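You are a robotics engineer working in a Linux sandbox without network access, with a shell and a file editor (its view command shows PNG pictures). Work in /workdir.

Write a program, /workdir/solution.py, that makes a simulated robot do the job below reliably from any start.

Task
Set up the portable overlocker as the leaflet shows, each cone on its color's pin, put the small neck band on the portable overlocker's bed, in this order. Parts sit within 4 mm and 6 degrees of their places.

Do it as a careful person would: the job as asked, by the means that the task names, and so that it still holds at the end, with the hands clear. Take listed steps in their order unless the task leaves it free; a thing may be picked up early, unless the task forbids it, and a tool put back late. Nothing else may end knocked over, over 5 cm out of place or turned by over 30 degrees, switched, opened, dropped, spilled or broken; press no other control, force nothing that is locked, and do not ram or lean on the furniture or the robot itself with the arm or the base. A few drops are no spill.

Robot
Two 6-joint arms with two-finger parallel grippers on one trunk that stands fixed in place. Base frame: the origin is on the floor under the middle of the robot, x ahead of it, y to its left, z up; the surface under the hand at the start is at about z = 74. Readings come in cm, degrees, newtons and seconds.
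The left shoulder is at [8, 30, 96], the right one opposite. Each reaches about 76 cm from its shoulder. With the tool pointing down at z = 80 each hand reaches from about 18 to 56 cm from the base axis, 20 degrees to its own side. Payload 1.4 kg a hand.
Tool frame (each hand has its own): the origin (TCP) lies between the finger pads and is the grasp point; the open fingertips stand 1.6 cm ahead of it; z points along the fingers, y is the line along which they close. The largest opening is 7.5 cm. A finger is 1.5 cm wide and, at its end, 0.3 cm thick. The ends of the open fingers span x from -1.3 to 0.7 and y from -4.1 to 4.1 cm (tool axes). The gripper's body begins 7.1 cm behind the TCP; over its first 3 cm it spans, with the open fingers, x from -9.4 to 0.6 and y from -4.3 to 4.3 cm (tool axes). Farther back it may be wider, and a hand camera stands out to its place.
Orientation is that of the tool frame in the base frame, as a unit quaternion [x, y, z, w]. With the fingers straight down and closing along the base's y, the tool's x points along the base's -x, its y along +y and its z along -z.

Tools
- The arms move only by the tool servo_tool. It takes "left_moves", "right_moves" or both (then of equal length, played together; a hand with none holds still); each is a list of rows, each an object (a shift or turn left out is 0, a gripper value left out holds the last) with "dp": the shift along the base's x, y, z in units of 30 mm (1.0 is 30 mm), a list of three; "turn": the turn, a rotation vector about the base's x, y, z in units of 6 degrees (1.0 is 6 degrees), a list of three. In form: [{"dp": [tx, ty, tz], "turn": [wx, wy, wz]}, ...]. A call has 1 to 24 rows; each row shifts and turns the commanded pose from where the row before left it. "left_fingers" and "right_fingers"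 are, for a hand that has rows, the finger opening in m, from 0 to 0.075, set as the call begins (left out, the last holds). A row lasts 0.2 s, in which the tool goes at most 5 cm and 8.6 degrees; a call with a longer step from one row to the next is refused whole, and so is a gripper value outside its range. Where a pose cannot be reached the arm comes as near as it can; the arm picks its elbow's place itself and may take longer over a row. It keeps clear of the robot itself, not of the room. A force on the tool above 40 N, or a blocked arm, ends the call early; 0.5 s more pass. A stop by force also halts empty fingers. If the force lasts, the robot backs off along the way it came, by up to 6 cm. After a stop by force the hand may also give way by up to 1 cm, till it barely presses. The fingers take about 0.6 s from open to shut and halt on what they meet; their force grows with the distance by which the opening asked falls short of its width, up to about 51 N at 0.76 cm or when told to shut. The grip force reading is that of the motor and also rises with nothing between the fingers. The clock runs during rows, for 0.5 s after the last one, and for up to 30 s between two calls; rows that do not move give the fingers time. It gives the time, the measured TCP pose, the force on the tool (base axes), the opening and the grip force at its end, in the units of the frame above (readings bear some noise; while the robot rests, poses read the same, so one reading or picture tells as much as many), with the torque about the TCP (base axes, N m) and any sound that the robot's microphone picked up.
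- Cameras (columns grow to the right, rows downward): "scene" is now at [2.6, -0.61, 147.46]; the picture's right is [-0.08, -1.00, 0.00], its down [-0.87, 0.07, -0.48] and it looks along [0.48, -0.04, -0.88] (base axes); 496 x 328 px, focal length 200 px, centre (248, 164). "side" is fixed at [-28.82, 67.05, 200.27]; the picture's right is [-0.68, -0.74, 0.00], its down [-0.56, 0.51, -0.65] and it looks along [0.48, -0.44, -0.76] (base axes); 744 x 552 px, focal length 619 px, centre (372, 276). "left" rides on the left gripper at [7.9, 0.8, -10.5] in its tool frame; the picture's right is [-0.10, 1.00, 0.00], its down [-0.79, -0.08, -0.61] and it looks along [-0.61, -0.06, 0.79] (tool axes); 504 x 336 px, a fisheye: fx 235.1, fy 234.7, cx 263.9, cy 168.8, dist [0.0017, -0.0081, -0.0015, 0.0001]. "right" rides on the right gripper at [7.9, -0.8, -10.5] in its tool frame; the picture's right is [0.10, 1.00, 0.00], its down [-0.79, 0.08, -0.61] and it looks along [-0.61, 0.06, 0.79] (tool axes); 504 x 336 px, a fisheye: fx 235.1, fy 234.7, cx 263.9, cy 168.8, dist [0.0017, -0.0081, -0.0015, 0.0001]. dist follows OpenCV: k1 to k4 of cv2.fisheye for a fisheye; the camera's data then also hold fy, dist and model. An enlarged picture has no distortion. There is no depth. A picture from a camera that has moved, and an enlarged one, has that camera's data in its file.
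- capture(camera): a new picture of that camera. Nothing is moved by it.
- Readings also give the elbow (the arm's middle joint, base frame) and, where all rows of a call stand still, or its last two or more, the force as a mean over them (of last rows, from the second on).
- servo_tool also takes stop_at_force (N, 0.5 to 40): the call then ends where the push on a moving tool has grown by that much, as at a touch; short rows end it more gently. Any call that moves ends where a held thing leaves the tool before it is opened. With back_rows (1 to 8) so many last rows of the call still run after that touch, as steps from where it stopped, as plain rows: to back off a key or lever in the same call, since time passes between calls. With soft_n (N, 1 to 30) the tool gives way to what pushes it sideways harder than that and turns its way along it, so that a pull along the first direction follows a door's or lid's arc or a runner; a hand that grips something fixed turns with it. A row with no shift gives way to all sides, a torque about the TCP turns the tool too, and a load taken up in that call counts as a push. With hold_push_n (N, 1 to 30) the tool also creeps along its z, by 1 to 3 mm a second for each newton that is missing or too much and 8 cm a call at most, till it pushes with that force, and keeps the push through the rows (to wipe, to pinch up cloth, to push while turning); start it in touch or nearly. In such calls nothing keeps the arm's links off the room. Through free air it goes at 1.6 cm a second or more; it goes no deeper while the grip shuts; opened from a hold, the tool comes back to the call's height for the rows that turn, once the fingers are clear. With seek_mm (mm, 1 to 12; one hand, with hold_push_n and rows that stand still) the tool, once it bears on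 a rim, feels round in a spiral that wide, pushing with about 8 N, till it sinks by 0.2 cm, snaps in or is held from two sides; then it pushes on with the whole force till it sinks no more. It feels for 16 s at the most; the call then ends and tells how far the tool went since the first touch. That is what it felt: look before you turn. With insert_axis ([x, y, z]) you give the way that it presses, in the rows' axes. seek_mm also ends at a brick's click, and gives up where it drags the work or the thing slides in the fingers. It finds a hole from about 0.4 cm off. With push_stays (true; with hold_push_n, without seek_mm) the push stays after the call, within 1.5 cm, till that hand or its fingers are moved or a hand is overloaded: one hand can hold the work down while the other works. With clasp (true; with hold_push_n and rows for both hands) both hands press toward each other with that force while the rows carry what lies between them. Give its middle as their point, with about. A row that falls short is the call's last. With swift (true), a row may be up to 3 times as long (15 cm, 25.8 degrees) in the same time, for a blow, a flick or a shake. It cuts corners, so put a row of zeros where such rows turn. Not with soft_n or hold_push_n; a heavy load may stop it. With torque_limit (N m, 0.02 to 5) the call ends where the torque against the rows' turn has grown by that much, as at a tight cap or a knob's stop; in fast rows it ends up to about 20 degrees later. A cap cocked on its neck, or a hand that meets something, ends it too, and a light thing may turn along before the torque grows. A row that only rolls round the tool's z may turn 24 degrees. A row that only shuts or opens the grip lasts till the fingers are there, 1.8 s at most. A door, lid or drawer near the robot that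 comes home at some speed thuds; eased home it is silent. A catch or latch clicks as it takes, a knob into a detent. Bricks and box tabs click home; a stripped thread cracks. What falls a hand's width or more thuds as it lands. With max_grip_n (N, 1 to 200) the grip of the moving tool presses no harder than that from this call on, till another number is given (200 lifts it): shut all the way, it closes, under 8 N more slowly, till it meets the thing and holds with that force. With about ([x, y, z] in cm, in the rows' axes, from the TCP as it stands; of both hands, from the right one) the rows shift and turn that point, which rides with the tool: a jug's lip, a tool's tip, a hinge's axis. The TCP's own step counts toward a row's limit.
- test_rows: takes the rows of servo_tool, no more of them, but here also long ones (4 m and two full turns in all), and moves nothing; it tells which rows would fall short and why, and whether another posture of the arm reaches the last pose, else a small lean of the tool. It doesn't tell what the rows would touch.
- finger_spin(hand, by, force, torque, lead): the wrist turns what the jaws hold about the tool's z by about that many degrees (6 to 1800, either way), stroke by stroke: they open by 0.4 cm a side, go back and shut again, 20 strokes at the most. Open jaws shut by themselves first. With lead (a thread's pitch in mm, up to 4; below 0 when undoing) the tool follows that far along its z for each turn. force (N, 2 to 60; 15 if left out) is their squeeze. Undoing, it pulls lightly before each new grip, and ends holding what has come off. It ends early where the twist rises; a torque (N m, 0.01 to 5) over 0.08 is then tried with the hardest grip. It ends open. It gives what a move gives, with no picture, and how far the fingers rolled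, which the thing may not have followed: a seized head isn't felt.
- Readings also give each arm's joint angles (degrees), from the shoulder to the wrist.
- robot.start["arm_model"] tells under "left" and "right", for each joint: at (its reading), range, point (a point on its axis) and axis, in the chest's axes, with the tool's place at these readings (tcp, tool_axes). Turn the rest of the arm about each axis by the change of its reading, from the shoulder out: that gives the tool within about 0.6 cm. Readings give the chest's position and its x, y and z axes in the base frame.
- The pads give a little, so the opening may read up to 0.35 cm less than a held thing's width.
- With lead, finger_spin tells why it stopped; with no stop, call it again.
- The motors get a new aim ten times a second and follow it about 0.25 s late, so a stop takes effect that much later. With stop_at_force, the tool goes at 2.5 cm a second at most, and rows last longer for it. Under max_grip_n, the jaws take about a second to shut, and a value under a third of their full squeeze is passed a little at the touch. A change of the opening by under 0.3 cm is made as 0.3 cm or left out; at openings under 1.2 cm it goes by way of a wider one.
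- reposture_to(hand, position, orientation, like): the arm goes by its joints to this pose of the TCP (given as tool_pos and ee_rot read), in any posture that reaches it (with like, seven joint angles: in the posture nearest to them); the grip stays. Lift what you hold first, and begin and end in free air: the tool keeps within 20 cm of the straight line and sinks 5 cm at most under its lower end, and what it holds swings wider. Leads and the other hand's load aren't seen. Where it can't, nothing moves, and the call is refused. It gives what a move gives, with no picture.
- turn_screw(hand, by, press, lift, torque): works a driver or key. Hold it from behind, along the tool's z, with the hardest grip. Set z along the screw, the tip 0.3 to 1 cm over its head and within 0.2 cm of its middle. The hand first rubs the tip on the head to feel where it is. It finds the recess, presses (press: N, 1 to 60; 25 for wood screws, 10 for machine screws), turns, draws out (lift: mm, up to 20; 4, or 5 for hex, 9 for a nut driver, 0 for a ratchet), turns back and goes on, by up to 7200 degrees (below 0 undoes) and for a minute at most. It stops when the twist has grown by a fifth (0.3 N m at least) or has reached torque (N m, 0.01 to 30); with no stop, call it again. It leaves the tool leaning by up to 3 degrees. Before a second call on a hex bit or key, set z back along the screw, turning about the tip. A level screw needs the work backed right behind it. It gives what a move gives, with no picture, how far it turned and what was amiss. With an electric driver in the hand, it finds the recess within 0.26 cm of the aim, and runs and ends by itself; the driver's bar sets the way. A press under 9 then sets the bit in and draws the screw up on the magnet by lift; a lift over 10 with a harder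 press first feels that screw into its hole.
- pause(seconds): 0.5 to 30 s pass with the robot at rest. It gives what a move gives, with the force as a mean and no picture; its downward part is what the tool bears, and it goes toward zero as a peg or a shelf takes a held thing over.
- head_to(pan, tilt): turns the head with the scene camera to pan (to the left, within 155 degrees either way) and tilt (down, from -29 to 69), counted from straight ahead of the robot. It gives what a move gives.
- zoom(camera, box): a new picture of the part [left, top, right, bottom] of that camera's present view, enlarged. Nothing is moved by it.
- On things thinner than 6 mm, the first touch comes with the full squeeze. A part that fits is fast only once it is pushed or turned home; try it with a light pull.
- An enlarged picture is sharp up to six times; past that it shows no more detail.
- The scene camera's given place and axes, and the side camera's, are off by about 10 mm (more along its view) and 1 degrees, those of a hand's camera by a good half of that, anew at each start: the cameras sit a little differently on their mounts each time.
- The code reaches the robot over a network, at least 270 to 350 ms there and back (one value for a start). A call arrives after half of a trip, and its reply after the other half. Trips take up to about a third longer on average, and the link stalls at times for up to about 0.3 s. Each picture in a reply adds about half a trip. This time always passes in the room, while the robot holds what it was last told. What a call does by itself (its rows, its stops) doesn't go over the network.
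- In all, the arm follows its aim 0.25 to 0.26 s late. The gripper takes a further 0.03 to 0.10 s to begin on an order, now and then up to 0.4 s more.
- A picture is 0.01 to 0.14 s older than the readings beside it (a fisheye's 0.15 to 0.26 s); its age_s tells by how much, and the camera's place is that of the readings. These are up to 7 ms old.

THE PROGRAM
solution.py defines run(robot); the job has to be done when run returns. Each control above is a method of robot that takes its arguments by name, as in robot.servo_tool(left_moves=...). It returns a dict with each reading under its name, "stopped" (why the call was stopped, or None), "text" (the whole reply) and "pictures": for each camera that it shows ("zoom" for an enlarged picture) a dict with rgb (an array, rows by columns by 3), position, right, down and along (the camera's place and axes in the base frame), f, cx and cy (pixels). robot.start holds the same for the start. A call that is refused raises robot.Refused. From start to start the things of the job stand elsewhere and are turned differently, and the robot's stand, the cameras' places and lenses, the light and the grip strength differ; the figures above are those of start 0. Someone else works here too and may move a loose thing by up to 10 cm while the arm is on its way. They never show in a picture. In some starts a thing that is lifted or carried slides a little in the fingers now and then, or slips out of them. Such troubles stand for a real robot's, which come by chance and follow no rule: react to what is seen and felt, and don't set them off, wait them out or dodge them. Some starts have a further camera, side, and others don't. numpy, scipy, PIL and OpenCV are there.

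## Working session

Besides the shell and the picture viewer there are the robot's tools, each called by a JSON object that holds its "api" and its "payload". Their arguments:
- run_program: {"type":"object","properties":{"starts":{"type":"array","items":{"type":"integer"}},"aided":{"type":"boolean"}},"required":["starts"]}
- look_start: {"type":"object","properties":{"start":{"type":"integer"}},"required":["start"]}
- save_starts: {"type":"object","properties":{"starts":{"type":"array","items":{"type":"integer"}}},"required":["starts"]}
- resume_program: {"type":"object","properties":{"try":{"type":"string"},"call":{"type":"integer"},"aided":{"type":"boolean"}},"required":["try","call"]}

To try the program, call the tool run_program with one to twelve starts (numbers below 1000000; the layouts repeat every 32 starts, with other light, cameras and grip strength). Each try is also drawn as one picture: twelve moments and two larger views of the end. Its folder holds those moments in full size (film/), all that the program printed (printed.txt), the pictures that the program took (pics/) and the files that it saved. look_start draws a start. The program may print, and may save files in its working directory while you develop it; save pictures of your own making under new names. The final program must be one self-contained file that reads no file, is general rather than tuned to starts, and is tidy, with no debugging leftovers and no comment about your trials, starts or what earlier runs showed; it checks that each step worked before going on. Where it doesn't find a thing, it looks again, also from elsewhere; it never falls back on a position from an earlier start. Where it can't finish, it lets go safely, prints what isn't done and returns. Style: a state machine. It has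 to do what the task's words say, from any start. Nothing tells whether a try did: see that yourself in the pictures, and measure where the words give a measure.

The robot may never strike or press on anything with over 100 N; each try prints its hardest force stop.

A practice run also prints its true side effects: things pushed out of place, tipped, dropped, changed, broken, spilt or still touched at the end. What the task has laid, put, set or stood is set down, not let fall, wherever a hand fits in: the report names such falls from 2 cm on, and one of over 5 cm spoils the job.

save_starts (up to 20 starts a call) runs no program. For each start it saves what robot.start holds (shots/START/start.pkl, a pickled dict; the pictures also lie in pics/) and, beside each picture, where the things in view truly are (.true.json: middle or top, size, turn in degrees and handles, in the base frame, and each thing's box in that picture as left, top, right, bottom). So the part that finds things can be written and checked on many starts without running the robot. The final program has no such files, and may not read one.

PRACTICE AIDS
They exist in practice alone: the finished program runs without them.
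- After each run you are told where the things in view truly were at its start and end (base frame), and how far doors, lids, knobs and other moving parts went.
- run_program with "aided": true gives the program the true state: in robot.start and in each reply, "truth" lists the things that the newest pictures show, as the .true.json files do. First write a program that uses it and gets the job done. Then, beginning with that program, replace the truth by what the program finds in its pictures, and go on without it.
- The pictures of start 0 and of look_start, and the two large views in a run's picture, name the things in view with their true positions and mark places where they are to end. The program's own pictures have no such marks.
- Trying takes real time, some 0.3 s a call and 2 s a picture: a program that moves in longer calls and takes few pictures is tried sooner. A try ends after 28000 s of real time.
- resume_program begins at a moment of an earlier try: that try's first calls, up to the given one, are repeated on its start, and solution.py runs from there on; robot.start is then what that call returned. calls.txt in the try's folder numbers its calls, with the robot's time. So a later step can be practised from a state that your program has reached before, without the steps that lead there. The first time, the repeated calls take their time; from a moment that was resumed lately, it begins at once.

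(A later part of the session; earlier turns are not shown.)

```bash
cd /workdir && ls . src dev tmp runs | head -120 && wc -l src/*.py dev/*.py
```

```text
.:
dev
pics
runs
shots
solution.py
src
start0
tmp

dev:
arm1.py
arm2.py
ba1.py
ba2.py
grip0.py
kin0.py
lib.py
mach0.py
mont.py
pick0.py
view0.py
x1.py
x2.py

runs:
001_start0
004_start0
005_start0
005_start10
005_start13
005_start3
005_start8
005_start9

src:
a_math.py
b_shapes.py
c_vision.py
d_models.py

tmp:
A.pkl
M.pkl
V.pkl
m1.png
m2.png
m3.png
m4.png
t.py
   89 src/a_math.py
  199 src/b_shapes.py
  230 src/c_vision.py
   50 src/d_models.py
   40 dev/arm1.py
   44 dev/arm2.py
   37 dev/ba1.py
   82 dev/ba2.py
   14 dev/grip0.py
   72 dev/kin0.py
   19 dev/lib.py
   25 dev/mach0.py
   19 dev/mont.py
   39 dev/pick0.py
   60 dev/view0.py
   27 dev/x1.py
   36 dev/x2.py
 1082 total
```

```bash
cd /workdir && cat src/a_math.py src/b_shapes.py
```

```text
import cv2
import numpy as np
from scipy.spatial import ConvexHull
from scipy.spatial.transform import Rotation

X, Y, Z = np.eye(3)


# --------------------------------------------------------------------------- poses (cm, degrees)

def unit(v):
    v = np.asarray(v, float)
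    return v / np.maximum(np.linalg.norm(v, axis=-1, keepdims=True), 1e-9)


def norm(v):
    return float(np.linalg.norm(v))


def wrap(angle, period=360.0):
    return (angle + period / 2) % period - period / 2


def spin(vector):
    """Rotation matrix of a rotation vector in degrees."""
    return cv2.Rodrigues(np.radians(np.asarray(vector, float)))[0]


def spin_of(matrix):
    return np.degrees(Rotation.from_matrix(matrix).as_rotvec())


def spin_onto(a, b):
    """The shortest rotation that takes direction a to direction b."""
    a, b = unit(a), unit(b)
    axis = np.cross(a, b)
    return spin(unit(axis) * np.degrees(np.arctan2(norm(axis), a @ b)))


def angle_between(a, b):
    return float(np.degrees(np.arccos(np.clip(unit(a) @ unit(b), -1, 1))))


def heading(v):
    return float(np.degrees(np.arctan2(v[1], v[0])))


class Pose:
    """A rigid transform: p is its origin, the columns of R are its axes."""

    def __init__(self, p=(0, 0, 0), R=None):
        self.p = np.array(p, float)
        self.R = np.eye(3) if R is None else np.array(R, float)

    def __matmul__(self, other):
        return Pose(self.p + self.R @ other.p, self.R @ other.R)

    def __call__(self, points):
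        return np.asarray(points, float) @ self.R.T + self.p

    def local(self, points):
        return (np.asarray(points, float) - self.p) @ self.R

    def inv(self):
        return Pose(-self.R.T @ self.p, self.R.T)

    def shifted(self, by):
        return Pose(self.p + by, self.R)

    def moved(self, twist, pivot=None):
        """Shifted by twist[:3] and turned by twist[3:] about the pivot, both in outer axes."""
        pivot = self.p if pivot is None else pivot
        turn = spin(twist[3:])
        return Pose(pivot + turn @ (self.p - pivot) + twist[:3], turn @ self.R)

    def twist_to(self, other):
        return np.r_[other.p - self.p, spin_of(other.R @ self.R.T)]

    @property
    def yaw(self):
        return heading(self.R[:, 0])

    @property
    def tilt(self):
        return angle_between(self.R[:, 2], Z)


def upright(p, yaw=0.0):
    return Pose(p, spin(Z * yaw))


# --------------------------------------------------------------------------- shapes

class Shape:
    """A solid with a distance function and the outline that it shows to an eye.

    An outline has one row per sample: point, tangent, outward normal and weight.
    """

    def __init__(self, colour, weight, solid=True):
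        self.colour, self.weight, self.solid = colour, weight, solid


def outline_rows(points, tangents, normals, weights):
    rows = np.empty((len(points), 10))
    rows[:, 0:3], rows[:, 3:6], rows[:, 6:9], rows[:, 9] = points, tangents, normals, weights
    return rows


def midpoints(count):
    return (np.arange(count) + 0.5) / count


class Box(Shape):
    """A box with rounded edges; its inner edges count with the weight crease."""

    def __init__(self, xs, ys, zs, radius=0.0, colour=None, weight=1.0, crease=0.0, foot=0.3, step=0.7):
        super().__init__(colour, weight)
        self.low, self.high = np.sort(np.array([xs, ys, zs], float), axis=1).T
        self.centre, self.radius, self.crease = (self.low + self.high) / 2, radius, crease
        self.core = np.maximum((self.high - self.low) / 2 - radius, 0)
        rows = []
        for a, b, c in ((0, 1, 2), (1, 2, 0), (2, 0, 1)):
            for sb, sc in ((1, 1), (1, -1), (-1, 1), (-1, -1)):
                along, u, v = np.eye(3)[a], sb * np.eye(3)[b], sc * np.eye(3)[c]
                count = max(int(round(2 * self.core[a] / step)), 1)
                spine = self.centre + (u + v) * self.core + np.outer(2 * midpoints(count) - 1, along * self.core)
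                share = foot if (u + v)[2] < 0 else 1.0
                rows.append(np.c_[spine, np.tile(np.r_[along, u, v, share], (count, 1))])
        self.edges = np.vstack(rows)

    def distance(self, points):
        d = np.abs(points - self.centre) - self.core
        out = np.maximum(d, 0)
        inner = np.minimum(np.maximum(np.maximum(d[:, 0], d[:, 1]), d[:, 2]), 0)
        return np.sqrt(np.einsum('ij,ij->i', out, out)) + inner - self.radius

    def outline(self, eye):
        spine, along, u, v, share = np.split(self.edges, [3, 6, 9, 12], axis=1)
        a, b = ((eye - spine) * u).sum(1), ((eye - spine) * v).sum(1)
        front_a, front_b = a > self.radius, b > self.radius
        graze = np.arccos(np.clip(self.radius / np.maximum(np.hypot(a, b), 1e-6), 0, 1))
        angle = np.arctan2(b, a) + np.where(front_a, graze, -graze)
        angle = np.where(front_a != front_b, angle, np.pi / 4)
        normals = np.cos(angle)[:, None] * u + np.sin(angle)[:, None] * v
        weights = np.where(front_a != front_b, 1.0, np.where(front_a, -self.crease, 0.0))
        return outline_rows(spine + self.radius * normals, along, normals, weights * share[:, 0] * self.weight)


class Lathe(Shape):
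    """An upright body of revolution; profile is (radius, height) from the foot up."""

    def __init__(self, x, y, profile, colour=None, weight=1.0, crease=0.0, foot=1.0, step=0.5):
        super().__init__(colour, weight)
        self.axis, self.crease, self.foot, self.step = np.array([x, y, 0.0]), crease, foot, step
        self.profile = np.array(profile, float)
        slope = np.diff(self.profile, axis=0)
        self.normals = np.vstack([[0, -1], unit(slope[:, ::-1] * [1, -1]), [0, 1]])
        reach = self.profile[:, 0].max()
        self.low = self.axis + [-reach, -reach, self.profile[0, 1]]
        self.high = self.axis + [reach, reach, self.profile[-1, 1]]

    def distance(self, points):
        r, z = np.hypot(points[:, 0] - self.axis[0], points[:, 1] - self.axis[1]), points[:, 2]
        side = r - np.interp(z, self.profile[:, 1], self.profile[:, 0])
        ends = np.maximum(self.low[2] - z, z - self.high[2])
        return np.hypot(np.maximum(side, 0), np.maximum(ends, 0)) + np.minimum(np.maximum(side, ends), 0)

    def outline(self, eye):
        eye = eye - self.axis
        rows = []
        for k, (r, z) in enumerate(self.profile):
            angle = 2 * np.pi * midpoints(max(int(round(2 * np.pi * r / self.step)), 10))
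            radial = np.c_[np.cos(angle), np.sin(angle), 0 * angle]
            points = r * radial + z * Z
            below, above = (n[0] * radial + n[1] * Z for n in self.normals[k:k + 2])
            sees_below, sees_above = ((eye - points) * below).sum(1) > 0, ((eye - points) * above).sum(1) > 0
            bend = np.linalg.det(self.normals[k:k + 2])
            weights = np.where(sees_below != sees_above, float(bend > 0), -self.crease * sees_below * (bend > 0.7))
            rows.append(outline_rows(points, np.cross(Z, radial), unit(below + above),
                                     weights * (self.foot if k == 0 else 1.0)))
        for start, end, (nr, nz) in zip(self.profile, self.profile[1:], self.normals[1:]):
            if nr < 0.3:
                continue
            r, z = (start + np.outer(midpoints(max(int(round(norm(end - start) / self.step)), 1)), end - start)).T
            cosine = (nr * r[0] + nz * (z[0] - eye[2])) / (nr * max(np.hypot(eye[0], eye[1]), 1e-6))
            for sign in (1, -1):
                angle = np.arctan2(eye[1], eye[0]) + sign * np.arccos(np.clip(cosine, -1, 1))
                radial = np.array([np.cos(angle), np.sin(angle), 0])
                rows.append(outline_rows(np.outer(r, radial) + np.outer(z, Z), nr * Z - nz * radial,
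                                         nr * radial + nz * Z, float(abs(cosine) < 1)))
        rows = np.vstack(rows)
        rows[:, :3] += self.axis
        rows[:, 9] *= self.weight
        return rows


class Patch(Shape):
    """A level painted area or opening, seen from the side that facing tells; corners run anticlockwise."""

    def __init__(self, corners, z, colour, weight=1.0, step=0.6, facing=1):
        super().__init__(colour, weight, solid=False)
        corners = np.c_[np.array(corners, float), np.full(len(corners), z)]
        rows = []
        for a, b in zip(corners, np.roll(corners, -1, axis=0)):
            points = a + np.outer(midpoints(max(int(round(norm(b - a) / step)), 1)), b - a)
            rows.append(outline_rows(points, unit(b - a), np.cross(unit(b - a), Z), weight))
        self.rows, self.z, self.facing = np.vstack(rows), z, facing

    def outline(self, eye):
        rows = self.rows.copy()
        rows[:, 9] *= self.facing * unit(eye - rows[:, :3])[:, 2] > 0.12
        return rows


def disc(x, y, z, radius, colour, weight=1.0, count=32, facing=1):
    angle = 2 * np.pi * midpoints(count)
    reach = radius / np.cos(np.pi / count)
    return Patch(np.c_[x + reach * np.cos(angle), y + reach * np.sin(angle)], z, colour, weight, 99, facing)


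def rectangle(xs, ys, z, colour, weight=1.0, step=0.6, inset=0.0):
    patch = Patch([(xs[0], ys[0]), (xs[1], ys[0]), (xs[1], ys[1]), (xs[0], ys[1])], z, colour, weight, step)
    room = np.minimum(patch.rows[:, :2] - [xs[0], ys[0]], [xs[1], ys[1]] - patch.rows[:, :2]).max(1)
    patch.rows = patch.rows[room >= inset]
    return patch


class Hull(Shape):
    """The convex hull of some corners."""

    def __init__(self, corners, colour=None, weight=0.0):
        super().__init__(colour, weight)
        self.corners = np.array(corners, float)
        self.planes = np.unique(ConvexHull(self.corners).equations.round(5), axis=0)
        self.low, self.high = self.corners.min(0), self.corners.max(0)

    def distance(self, points):
        return (points @ self.planes[:, :3].T + self.planes[:, 3]).max(1)


class Body:
    """Shapes that move together."""

    def __init__(self, name, shapes, pose=None):
        self.name, self.shapes, self.pose = name, shapes, pose or Pose()
        self.solids = [s for s in shapes if s.solid]

    def at(self, pose):
        return Body(self.name, self.shapes, pose)

    def distance(self, points, far=1e3):
        """Distance of each point from the body; values over far are cut off there."""
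        local = self.pose.local(points)
        best = np.full(len(local), float(far))
        low, high = local.min(0) - far, local.max(0) + far
        for shape in self.solids:
            if (shape.low < high).all() and (shape.high > low).all():
                np.minimum(best, shape.distance(local), out=best)
        return best

    def hides(self, points, eye, slack=0.03):
        """Which of the points lie behind the body or in it, seen from the eye."""
        points, eye = self.pose.local(points), self.pose.local(eye)
        lengths = np.linalg.norm(eye - points, axis=1)
        rays = (eye - points) / lengths[:, None]
        inverse = 1 / np.where(np.abs(rays) < 1e-9, 1e-9, rays)
        hidden = np.zeros(len(points), bool)
        for shape in self.solids:
            a, b = (shape.low - points) * inverse, (shape.high - points) * inverse
            enter, leave = np.maximum(np.minimum(a, b).max(1), 0), np.minimum(np.maximum(a, b).min(1), lengths)
            test = np.flatnonzero((enter < leave) & ~hidden)
            if len(test):
                depth = enter[test, None] + (leave - enter)[test, None] * midpoints(12)
                probes = points[test, None] + depth[..., None] * rays[test, None]
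                hidden[test] = shape.distance(probes.reshape(-1, 3)).reshape(len(test), -1).min(1) < -slack
        return hidden

    def outline(self, eye):
        """Outline rows in the outer frame, and the colour within each."""
        local = self.pose.local(eye)
        drawn = [s for s in self.shapes if s.weight]
        parts = [s.outline(local) for s in drawn]
        colours = np.repeat([COLOUR_NAMES.index(s.colour) for s in drawn], [len(p) for p in parts])
        rows = np.vstack(parts)
        rows[:, :9] = (rows[:, :9].reshape(-1, 3) @ self.pose.R.T).reshape(-1, 9)
        rows[:, :3] += self.pose.p
        return rows, colours
```

```bash
cd /workdir && cat src/c_vision.py src/d_models.py
```

```text
# --------------------------------------------------------------------------- pictures

CONE_COLOURS = ('blue', 'green', 'red', 'yellow')
COLOUR_NAMES = CONE_COLOURS + ('teal', 'white', 'grey', 'dark', 'metal', 'board')
HUES = {  # hue, its half range and the least saturation
    'blue': (218, 18, 0.36), 'green': (137, 20, 0.28), 'red': (356, 12, 0.36), 'yellow': (52, 11, 0.52),
    'teal': (178, 19, 0.22), 'board': (25, 7, 0.36)}


def ramp(value, zero, one):
    return np.clip((value - zero) / (one - zero), 0, 1)


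class Picture:
    """A camera picture with its place in the room and its white-balanced colour classes."""

    def __init__(self, data, white):
        self.rgb = np.asarray(data['rgb'])
        self.f = np.array([data['f'], data.get('fy', data['f'])], float)
        self.c = np.array([data['cx'], data['cy']], float) - 0.5
        self.dist = data.get('dist')
        u, _, v = np.linalg.svd(np.array([data['right'], data['down'], data['along']], float).T)
        self.given = self.pose = Pose(data['position'], u @ v)
        self.image = cv2.GaussianBlur(self.rgb.astype(np.float32), (0, 0), 0.6)
        self.free = np.ones(self.rgb.shape[:2], np.uint8)
        self.free[:2], self.free[-2:], self.free[:, :2], self.free[:, -2:] = 0, 0, 0, 0
        if self.dist is not None:
            rows, columns = np.indices(self.free.shape)
            self.free[np.hypot(columns - self.c[0], rows - self.c[1]) > 1.06 * self.f[0]] = 0
        self.balance(white)

    def balance(self, white):
        """White is the colour that a well-lit white surface has in this camera."""
        self.white = np.asarray(white, np.float32)
        hsv = cv2.cvtColor((self.image + 2) / self.white, cv2.COLOR_RGB2HSV)
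        self.hue, self.saturation, self.value = cv2.split(hsv)
        self.classes = {}

    def colour(self, name, blur=0.0):
        """How much each pixel looks like the colour, from 0 to 1."""
        if (name, blur) not in self.classes:
            if blur:
                share = cv2.GaussianBlur(self.colour(name), (0, 0), blur)
            elif name in HUES:
                hue, spread, least = HUES[name]
                share = (ramp(np.abs(wrap(self.hue - hue)), spread + 4, spread - 4)
                         * ramp(self.saturation, least - 0.07, least + 0.07) * ramp(self.value, 0.1, 0.2))
            elif name == 'white':
                share = ramp(self.saturation, 0.3, 0.16) * ramp(self.value, 0.4, 0.65)
            elif name == 'grey':
                cold = ramp(np.abs(wrap(self.hue - 215)), 70, 40)
                share = (ramp(self.saturation - 0.14 * cold, 0.26, 0.14) * ramp(self.value, 0.14, 0.24)
                         * ramp(self.value - 0.2 * cold * ramp(self.saturation, 0.02, 0.08), 0.9, 0.75))
            elif name == 'dark':
                share = ramp(self.value, 0.5, 0.28) * ramp(self.saturation * self.value, 0.2, 0.1)
            else:
                share = np.full_like(self.hue, 0.5)
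            self.classes[name, blur] = share.astype(np.float32)
        return self.classes[name, blur]

    def bend(self, angle):
        k, square = self.dist, angle * angle
        return 1 + square * (k[0] + square * (k[1] + square * (k[2] + square * k[3])))

    def project(self, points):
        local = self.pose.local(points)
        if self.dist is None:
            return local[..., :2] / np.maximum(local[..., 2:], 0.05) * self.f + self.c
        radius = np.maximum(np.hypot(local[..., 0], local[..., 1]), 1e-9)
        angle = np.minimum(np.arctan2(radius, local[..., 2]), 1.6)
        return local[..., :2] * (angle * self.bend(angle) / radius)[..., None] * self.f + self.c

    def rays(self, pixels):
        flat = (np.asarray(pixels, float) - self.c) / self.f
        if self.dist is None:
            return unit(np.concatenate([flat, np.ones_like(flat[..., :1])], -1)) @ self.pose.R.T
        angle = radius = np.maximum(np.linalg.norm(flat, axis=-1, keepdims=True), 1e-9)
        for _ in range(4):
            angle = radius / self.bend(angle)
        return np.concatenate([flat / radius * np.sin(angle), np.cos(angle)], -1) @ self.pose.R.T

    def on_level(self, pixels, z):
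        """Where the pixels' rays meet the level plane at height z."""
        rays = self.rays(pixels)
        return self.pose.p + rays * ((z - self.pose.p[2]) / np.minimum(rays[..., 2:], -1e-3))

    @staticmethod
    def sample(image, pixels):
        pixels = np.clip(pixels, -9, 9999).astype(np.float32)
        flat = pixels.reshape(-1, 1, 2) if pixels.ndim != 3 else pixels
        return cv2.remap(image, flat, None, cv2.INTER_LINEAR).reshape(pixels.shape[:-1] + image.shape[2:])

    def shows(self, pixels):
        return self.sample(self.free, pixels) > 0 if len(pixels) else np.zeros(0, bool)

    def cover(self, points, margin):
        """Rules out the part of the picture that the convex solid round these points hides."""
        points = points[self.pose.local(points)[:, 2] > 0.5]
        if len(points) > 2:
            hull = cv2.convexHull(np.clip(self.project(points), -4000, 4000).round().astype(np.int32))
            cv2.fillConvexPoly(self.free, hull, 0)
            cv2.polylines(self.free, [hull], True, 0, max(int(2 * margin), 1))


# --------------------------------------------------------------------------- fitting models to pictures

class Edges:
    """The outline samples of a body that a picture should show."""

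    def __init__(self, picture, body, others, pivot):
        eye = picture.pose.p
        rows, colours = body.outline(eye)
        keep = np.flatnonzero(rows[:, 9])
        keep = keep[picture.shows(picture.project(rows[keep, :3]))]
        for blocker in [body] + list(others):
            if len(keep):
                keep = keep[~blocker.hides(rows[keep, :3] + 0.04 * rows[keep, 6:9], eye)]
        self.picture, self.index, self.colours = picture, keep, colours[keep]
        self.points, self.weights, self.crease = rows[keep, :3], np.abs(rows[keep, 9]), rows[keep, 9] < 0
        self.pixels = picture.project(self.points)
        slopes = np.stack([picture.project(self.points + 0.01 * a) - self.pixels for a in np.eye(3)], -1) / 0.01
        along = unit(np.einsum('nij,nj->ni', slopes, rows[keep, 3:6]))
        across = along[:, ::-1] * [1, -1]
        self.normals = across * np.where(np.einsum('ni,nij,nj->n', across, slopes, rows[keep, 6:9]) < 0, -1, 1)[:, None]
        turns = np.radians(np.cross((self.points - pivot)[:, None], slopes))
        self.motion = np.concatenate([slopes, turns], -1)
        self.motion_across = np.einsum('ni,nij->nj', self.normals, self.motion)

    def __len__(self):
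        return len(self.index)

    def shares(self, pixels, blur=0.0, chosen=None):
        """How much each sample's pixels look like the colour that should lie within it."""
        colours = self.colours if chosen is None else self.colours[chosen]
        result = np.zeros(pixels.shape[:2], np.float32)
        for k in np.unique(colours):
            result[colours == k] = Picture.sample(self.picture.colour(COLOUR_NAMES[k], blur), pixels[colours == k])
        return result

    def contrast(self, twists, width):
        """For each twist of the body: how well its colour lies within the outline and not outside."""
        chosen = np.flatnonzero(~self.crease)
        chosen = chosen[::len(chosen) // 350 + 1]
        if not len(chosen):
            return np.zeros(len(twists))
        pixels = self.pixels[chosen, None] + (self.motion[chosen] @ twists.T).transpose(0, 2, 1)
        step, blur = width * self.normals[chosen, None], round(0.6 * width)
        difference = self.shares(pixels - step, blur, chosen) - self.shares(pixels + step, blur, chosen)
        return self.weights[chosen] @ (difference * self.picture.shows(pixels)) * len(self) / len(chosen)

    def measure(self, reach):
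        """Each sample's offset to the best edge within reach pixels, and how clear that edge is."""
        offsets = np.arange(-reach - 2.5, reach + 2.6, 0.5)
        pixels = self.pixels[:, None] + offsets[None, :, None] * self.normals[:, None]
        along = (self.normals[:, ::-1] * [1, -1])[:, None]
        profile = sum(Picture.sample(self.picture.image, pixels + k * along) for k in (-0.8, 0, 0.8)) / 3
        slope = np.linalg.norm(profile[:, 6:-4] - profile[:, 4:-6], axis=2) / self.picture.white.mean()
        before, after = np.roll(slope, 1, axis=1), np.roll(slope, -1, axis=1)
        share = self.shares(pixels)
        fitting = (0.12 + 0.88 * share[:, 1:-9]) * (1 - 0.7 * share[:, 9:-1] * share[:, 1:-9])
        fitting[self.crease] = 0.6
        clear = ((slope > before) & (slope >= after)) * ramp(slope, 0.015, 0.13) * fitting
        clear[:, [0, -1]] = 0
        offsets = offsets[5:-5]
        rows, best = np.arange(len(self)), (clear * np.exp(-0.7 * (offsets / reach) ** 2)).argmax(1)
        a, b, c = before[rows, best], slope[rows, best], after[rows, best]
        return offsets[best] + np.clip(0.25 * (a - c) / np.minimum(a - 2 * b + c, -1e-9), -0.3, 0.3), clear[rows, best]


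class Fit:
    """A body's fitted pose, the information that the pictures gave on it, and how much outline agreed."""

    def __init__(self, pose, information, agreed, expected):
        self.pose, self.information, self.agreed = pose, information, agreed
        self.quality = agreed / max(expected, 1.0)


def spread(shift, turn):
    """Covariance of a twist from its standard deviations (one number or three each)."""
    return np.diag(np.r_[np.broadcast_to(shift, 3), np.broadcast_to(turn, 3)] ** 2)


def search_pose(body, pictures, covariance, others, pivot):
    """Annealed random search for the twist under which the body's colours fill its outline."""
    generator, root = np.random.default_rng(0), np.linalg.cholesky(covariance)
    best, pose = np.zeros(6), body.pose
    for scale in (1.4, 0.8, 0.45, 0.25, 0.14, 0.08):
        here = pivot + (root @ best)[:3]
        views = [v for v in (Edges(p, body.at(pose), others, here) for p in pictures) if len(v)]
        if not views:
            break
        steps = np.vstack([np.zeros(6), scale * generator.standard_normal((700, 6))])
        blurs = [scale * np.median(np.linalg.norm(v.motion_across @ root, axis=1)) for v in views]
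        scores = sum(v.contrast(steps @ root.T, np.clip(0.45 * b, 1.5, 7)) for v, b in zip(views, blurs))
        scores = scores - 0.004 * sum(v.weights.sum() for v in views) * ((best + steps) ** 2).sum(1)
        best = best + steps[np.argsort(-scores)[:4]].mean(0)
        pose = body.pose.moved(root @ best, pivot)
        if max(blurs) < 1.5:
            break
    return pose


def fit_pose(body, pictures, covariance, others=(), pivot=None, search=True):
    """Fits the body's outline to the pictures; its present pose and the covariance are the prior."""
    pivot = body.pose.p if pivot is None else pivot
    anchor, prior = body.pose.local(pivot), np.linalg.inv(covariance)
    pose = search_pose(body, pictures, covariance, others, pivot) if search else body.pose
    information, agreed, expected = np.zeros((6, 6)), 0.0, 0.0
    for reach in (6, 4, 3, 2):
        here = pose(anchor)
        views = [v for v in (Edges(p, body.at(pose), others, here) for p in pictures) if len(v)]
        if not views:
            return Fit(body.pose, np.zeros((6, 6)), 0.0, 0.0)
        offsets, clear = (np.concatenate(x) for x in zip(*(v.measure(reach) for v in views)))
        motion, weights = np.vstack([v.motion_across for v in views]), np.concatenate([v.weights for v in views])
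        away = np.r_[here - pivot, spin_of(pose.R @ body.pose.R.T)]
        step = np.zeros(6)
        for tolerance in np.linspace(0.6, 0.3, 4) * reach:
            trust = weights * clear / (1 + ((offsets - motion @ step) / tolerance) ** 2) ** 2
            information = (motion.T * trust) @ motion / EDGE_NOISE ** 2
            step = np.linalg.solve(information + prior, (motion.T * trust) @ offsets / EDGE_NOISE ** 2 - prior @ away)
        pose = pose.moved(step, here)
        near = np.abs(offsets - motion @ step) < 1.3
        agreed, expected = float(weights @ (near * ramp(clear, 0.1, 0.3))), float(weights.sum())
    return Fit(pose, information, agreed, expected)


EDGE_NOISE = 1.0  # pixels; more than one sample's scatter, since neighbours err together


# --------------------------------------------------------------------------- the things of the job

# The overlocker's frame lies on the table under the tree's socket, with x along the row of pins.
PINS = {'blue': 12.2, 'green': 5.2, 'red': -5.2, 'yellow': -12.2}
PLATE_TOP, PIN_TOP, SOCKET_TOP, BASE_TOP, BED_TOP = 3.5, 11.0, 6.7, 2.2, 9.5


def machine_shapes():
    shapes = [
        Box((-16.07, 15.8), (-4.65, 3.88), (0, PLATE_TOP), 0.27, 'white'),
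        Box((-16.13, 16.4), (-27.0, -4.78), (0, 2.4), 0.75, 'teal', 0.7),
        Box((-10.23, 0.9), (-26.45, -7.23), (BASE_TOP, BED_TOP), 0.27, 'white', crease=0.3),
        Hull([(x, y, z) for x in (1, 15.8) for y, z in ((-16, 2), (-5, 2), (-5, 8), (-5.8, 10), (-8, 10.9), (-16, 10.9))]),
        Box((0.8, 16.8), (-26.5, -15.8), (BASE_TOP, 12.5), 1.5, weight=0),
        Box((4.1, 16.7), (-23.0, -15.8), (11, 25.55), 1.7, 'white', 0.3, foot=0),
        Box((-3.72, 4.14), (-22.96, -16.05), (16.7, 25.54), 0.6, 'teal', foot=1),
        Box((-2.6, 0.3), (-23.4, -17.8), (BED_TOP, 10.6), weight=0),
        Box((-1.8, 0.3), (-21.3, -17.8), (BED_TOP, 16.7), weight=0),
        Box((5, 15), (-24.6, -23), (20.5, 23.5), weight=0),
        Box((16, 17.9), (-23, -16), (9, 16), weight=0),
        Box((4.0, 15.3), (-32.33, -26.6), (0.2, 2.2), 0.05, 'teal', foot=0),
        Box((-1.08, 1.08), (-1.08, 1.08), (PLATE_TOP, SOCKET_TOP), 0, 'grey', step=0.4, foot=1),
        rectangle((-0.54, 0.54), (-0.54, 0.54), SOCKET_TOP, 'dark', step=0.35)]
    for colour, x in PINS.items():
        shapes += [disc(x, 0, PLATE_TOP, 3.28, colour),
                   Lathe(x, 0, [(0.29, PLATE_TOP), (0.29, PIN_TOP - 0.2), (0.15, PIN_TOP)], colour, foot=0, step=0.8)]
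    return shapes + [Lathe(-13.15, y, [(0.3, BASE_TOP), (0.3, 3.6)], 'metal', 0.5, foot=0) for y in (-23, -11)]


def cone_shapes(colour):
    return [Lathe(0, 0, [(2.6, 0.75), (2.84, 1.3), (2.03, 9.7), (1.75, 10.15)], colour, foot=0.5),
            Lathe(0, 0, [(1.17, 10.15), (1.17, 11.3)], 'white', foot=0, step=0.4),
            Lathe(0, 0, [(2.35, 0), (2.35, 0.75)], 'white', 0.3),
            disc(0, 0, 11.3, 0.81, 'dark', count=14)]


def holder_shapes():
    return [Lathe(0, 0, [(2.38, 0), (2.38, 0.4)], 'grey', foot=0.5),
            Lathe(0, 0, [(1.85, 0.4), (1.25, 3.4)], 'grey', crease=0.5, foot=0),
            disc(0, 0, 3.4, 0.36, 'dark', count=10)]


def extension_shapes():
    return [Box((-9.6, 9.6), (-2.75, 2.75), (0, 7.3), 0.35, 'white', crease=0.3)]


def catcher_shapes():
    return [Box((-5.5, 5.5), (-2.25, 2.25), (0, 4), 0.1, 'grey', step=0.5)]
```

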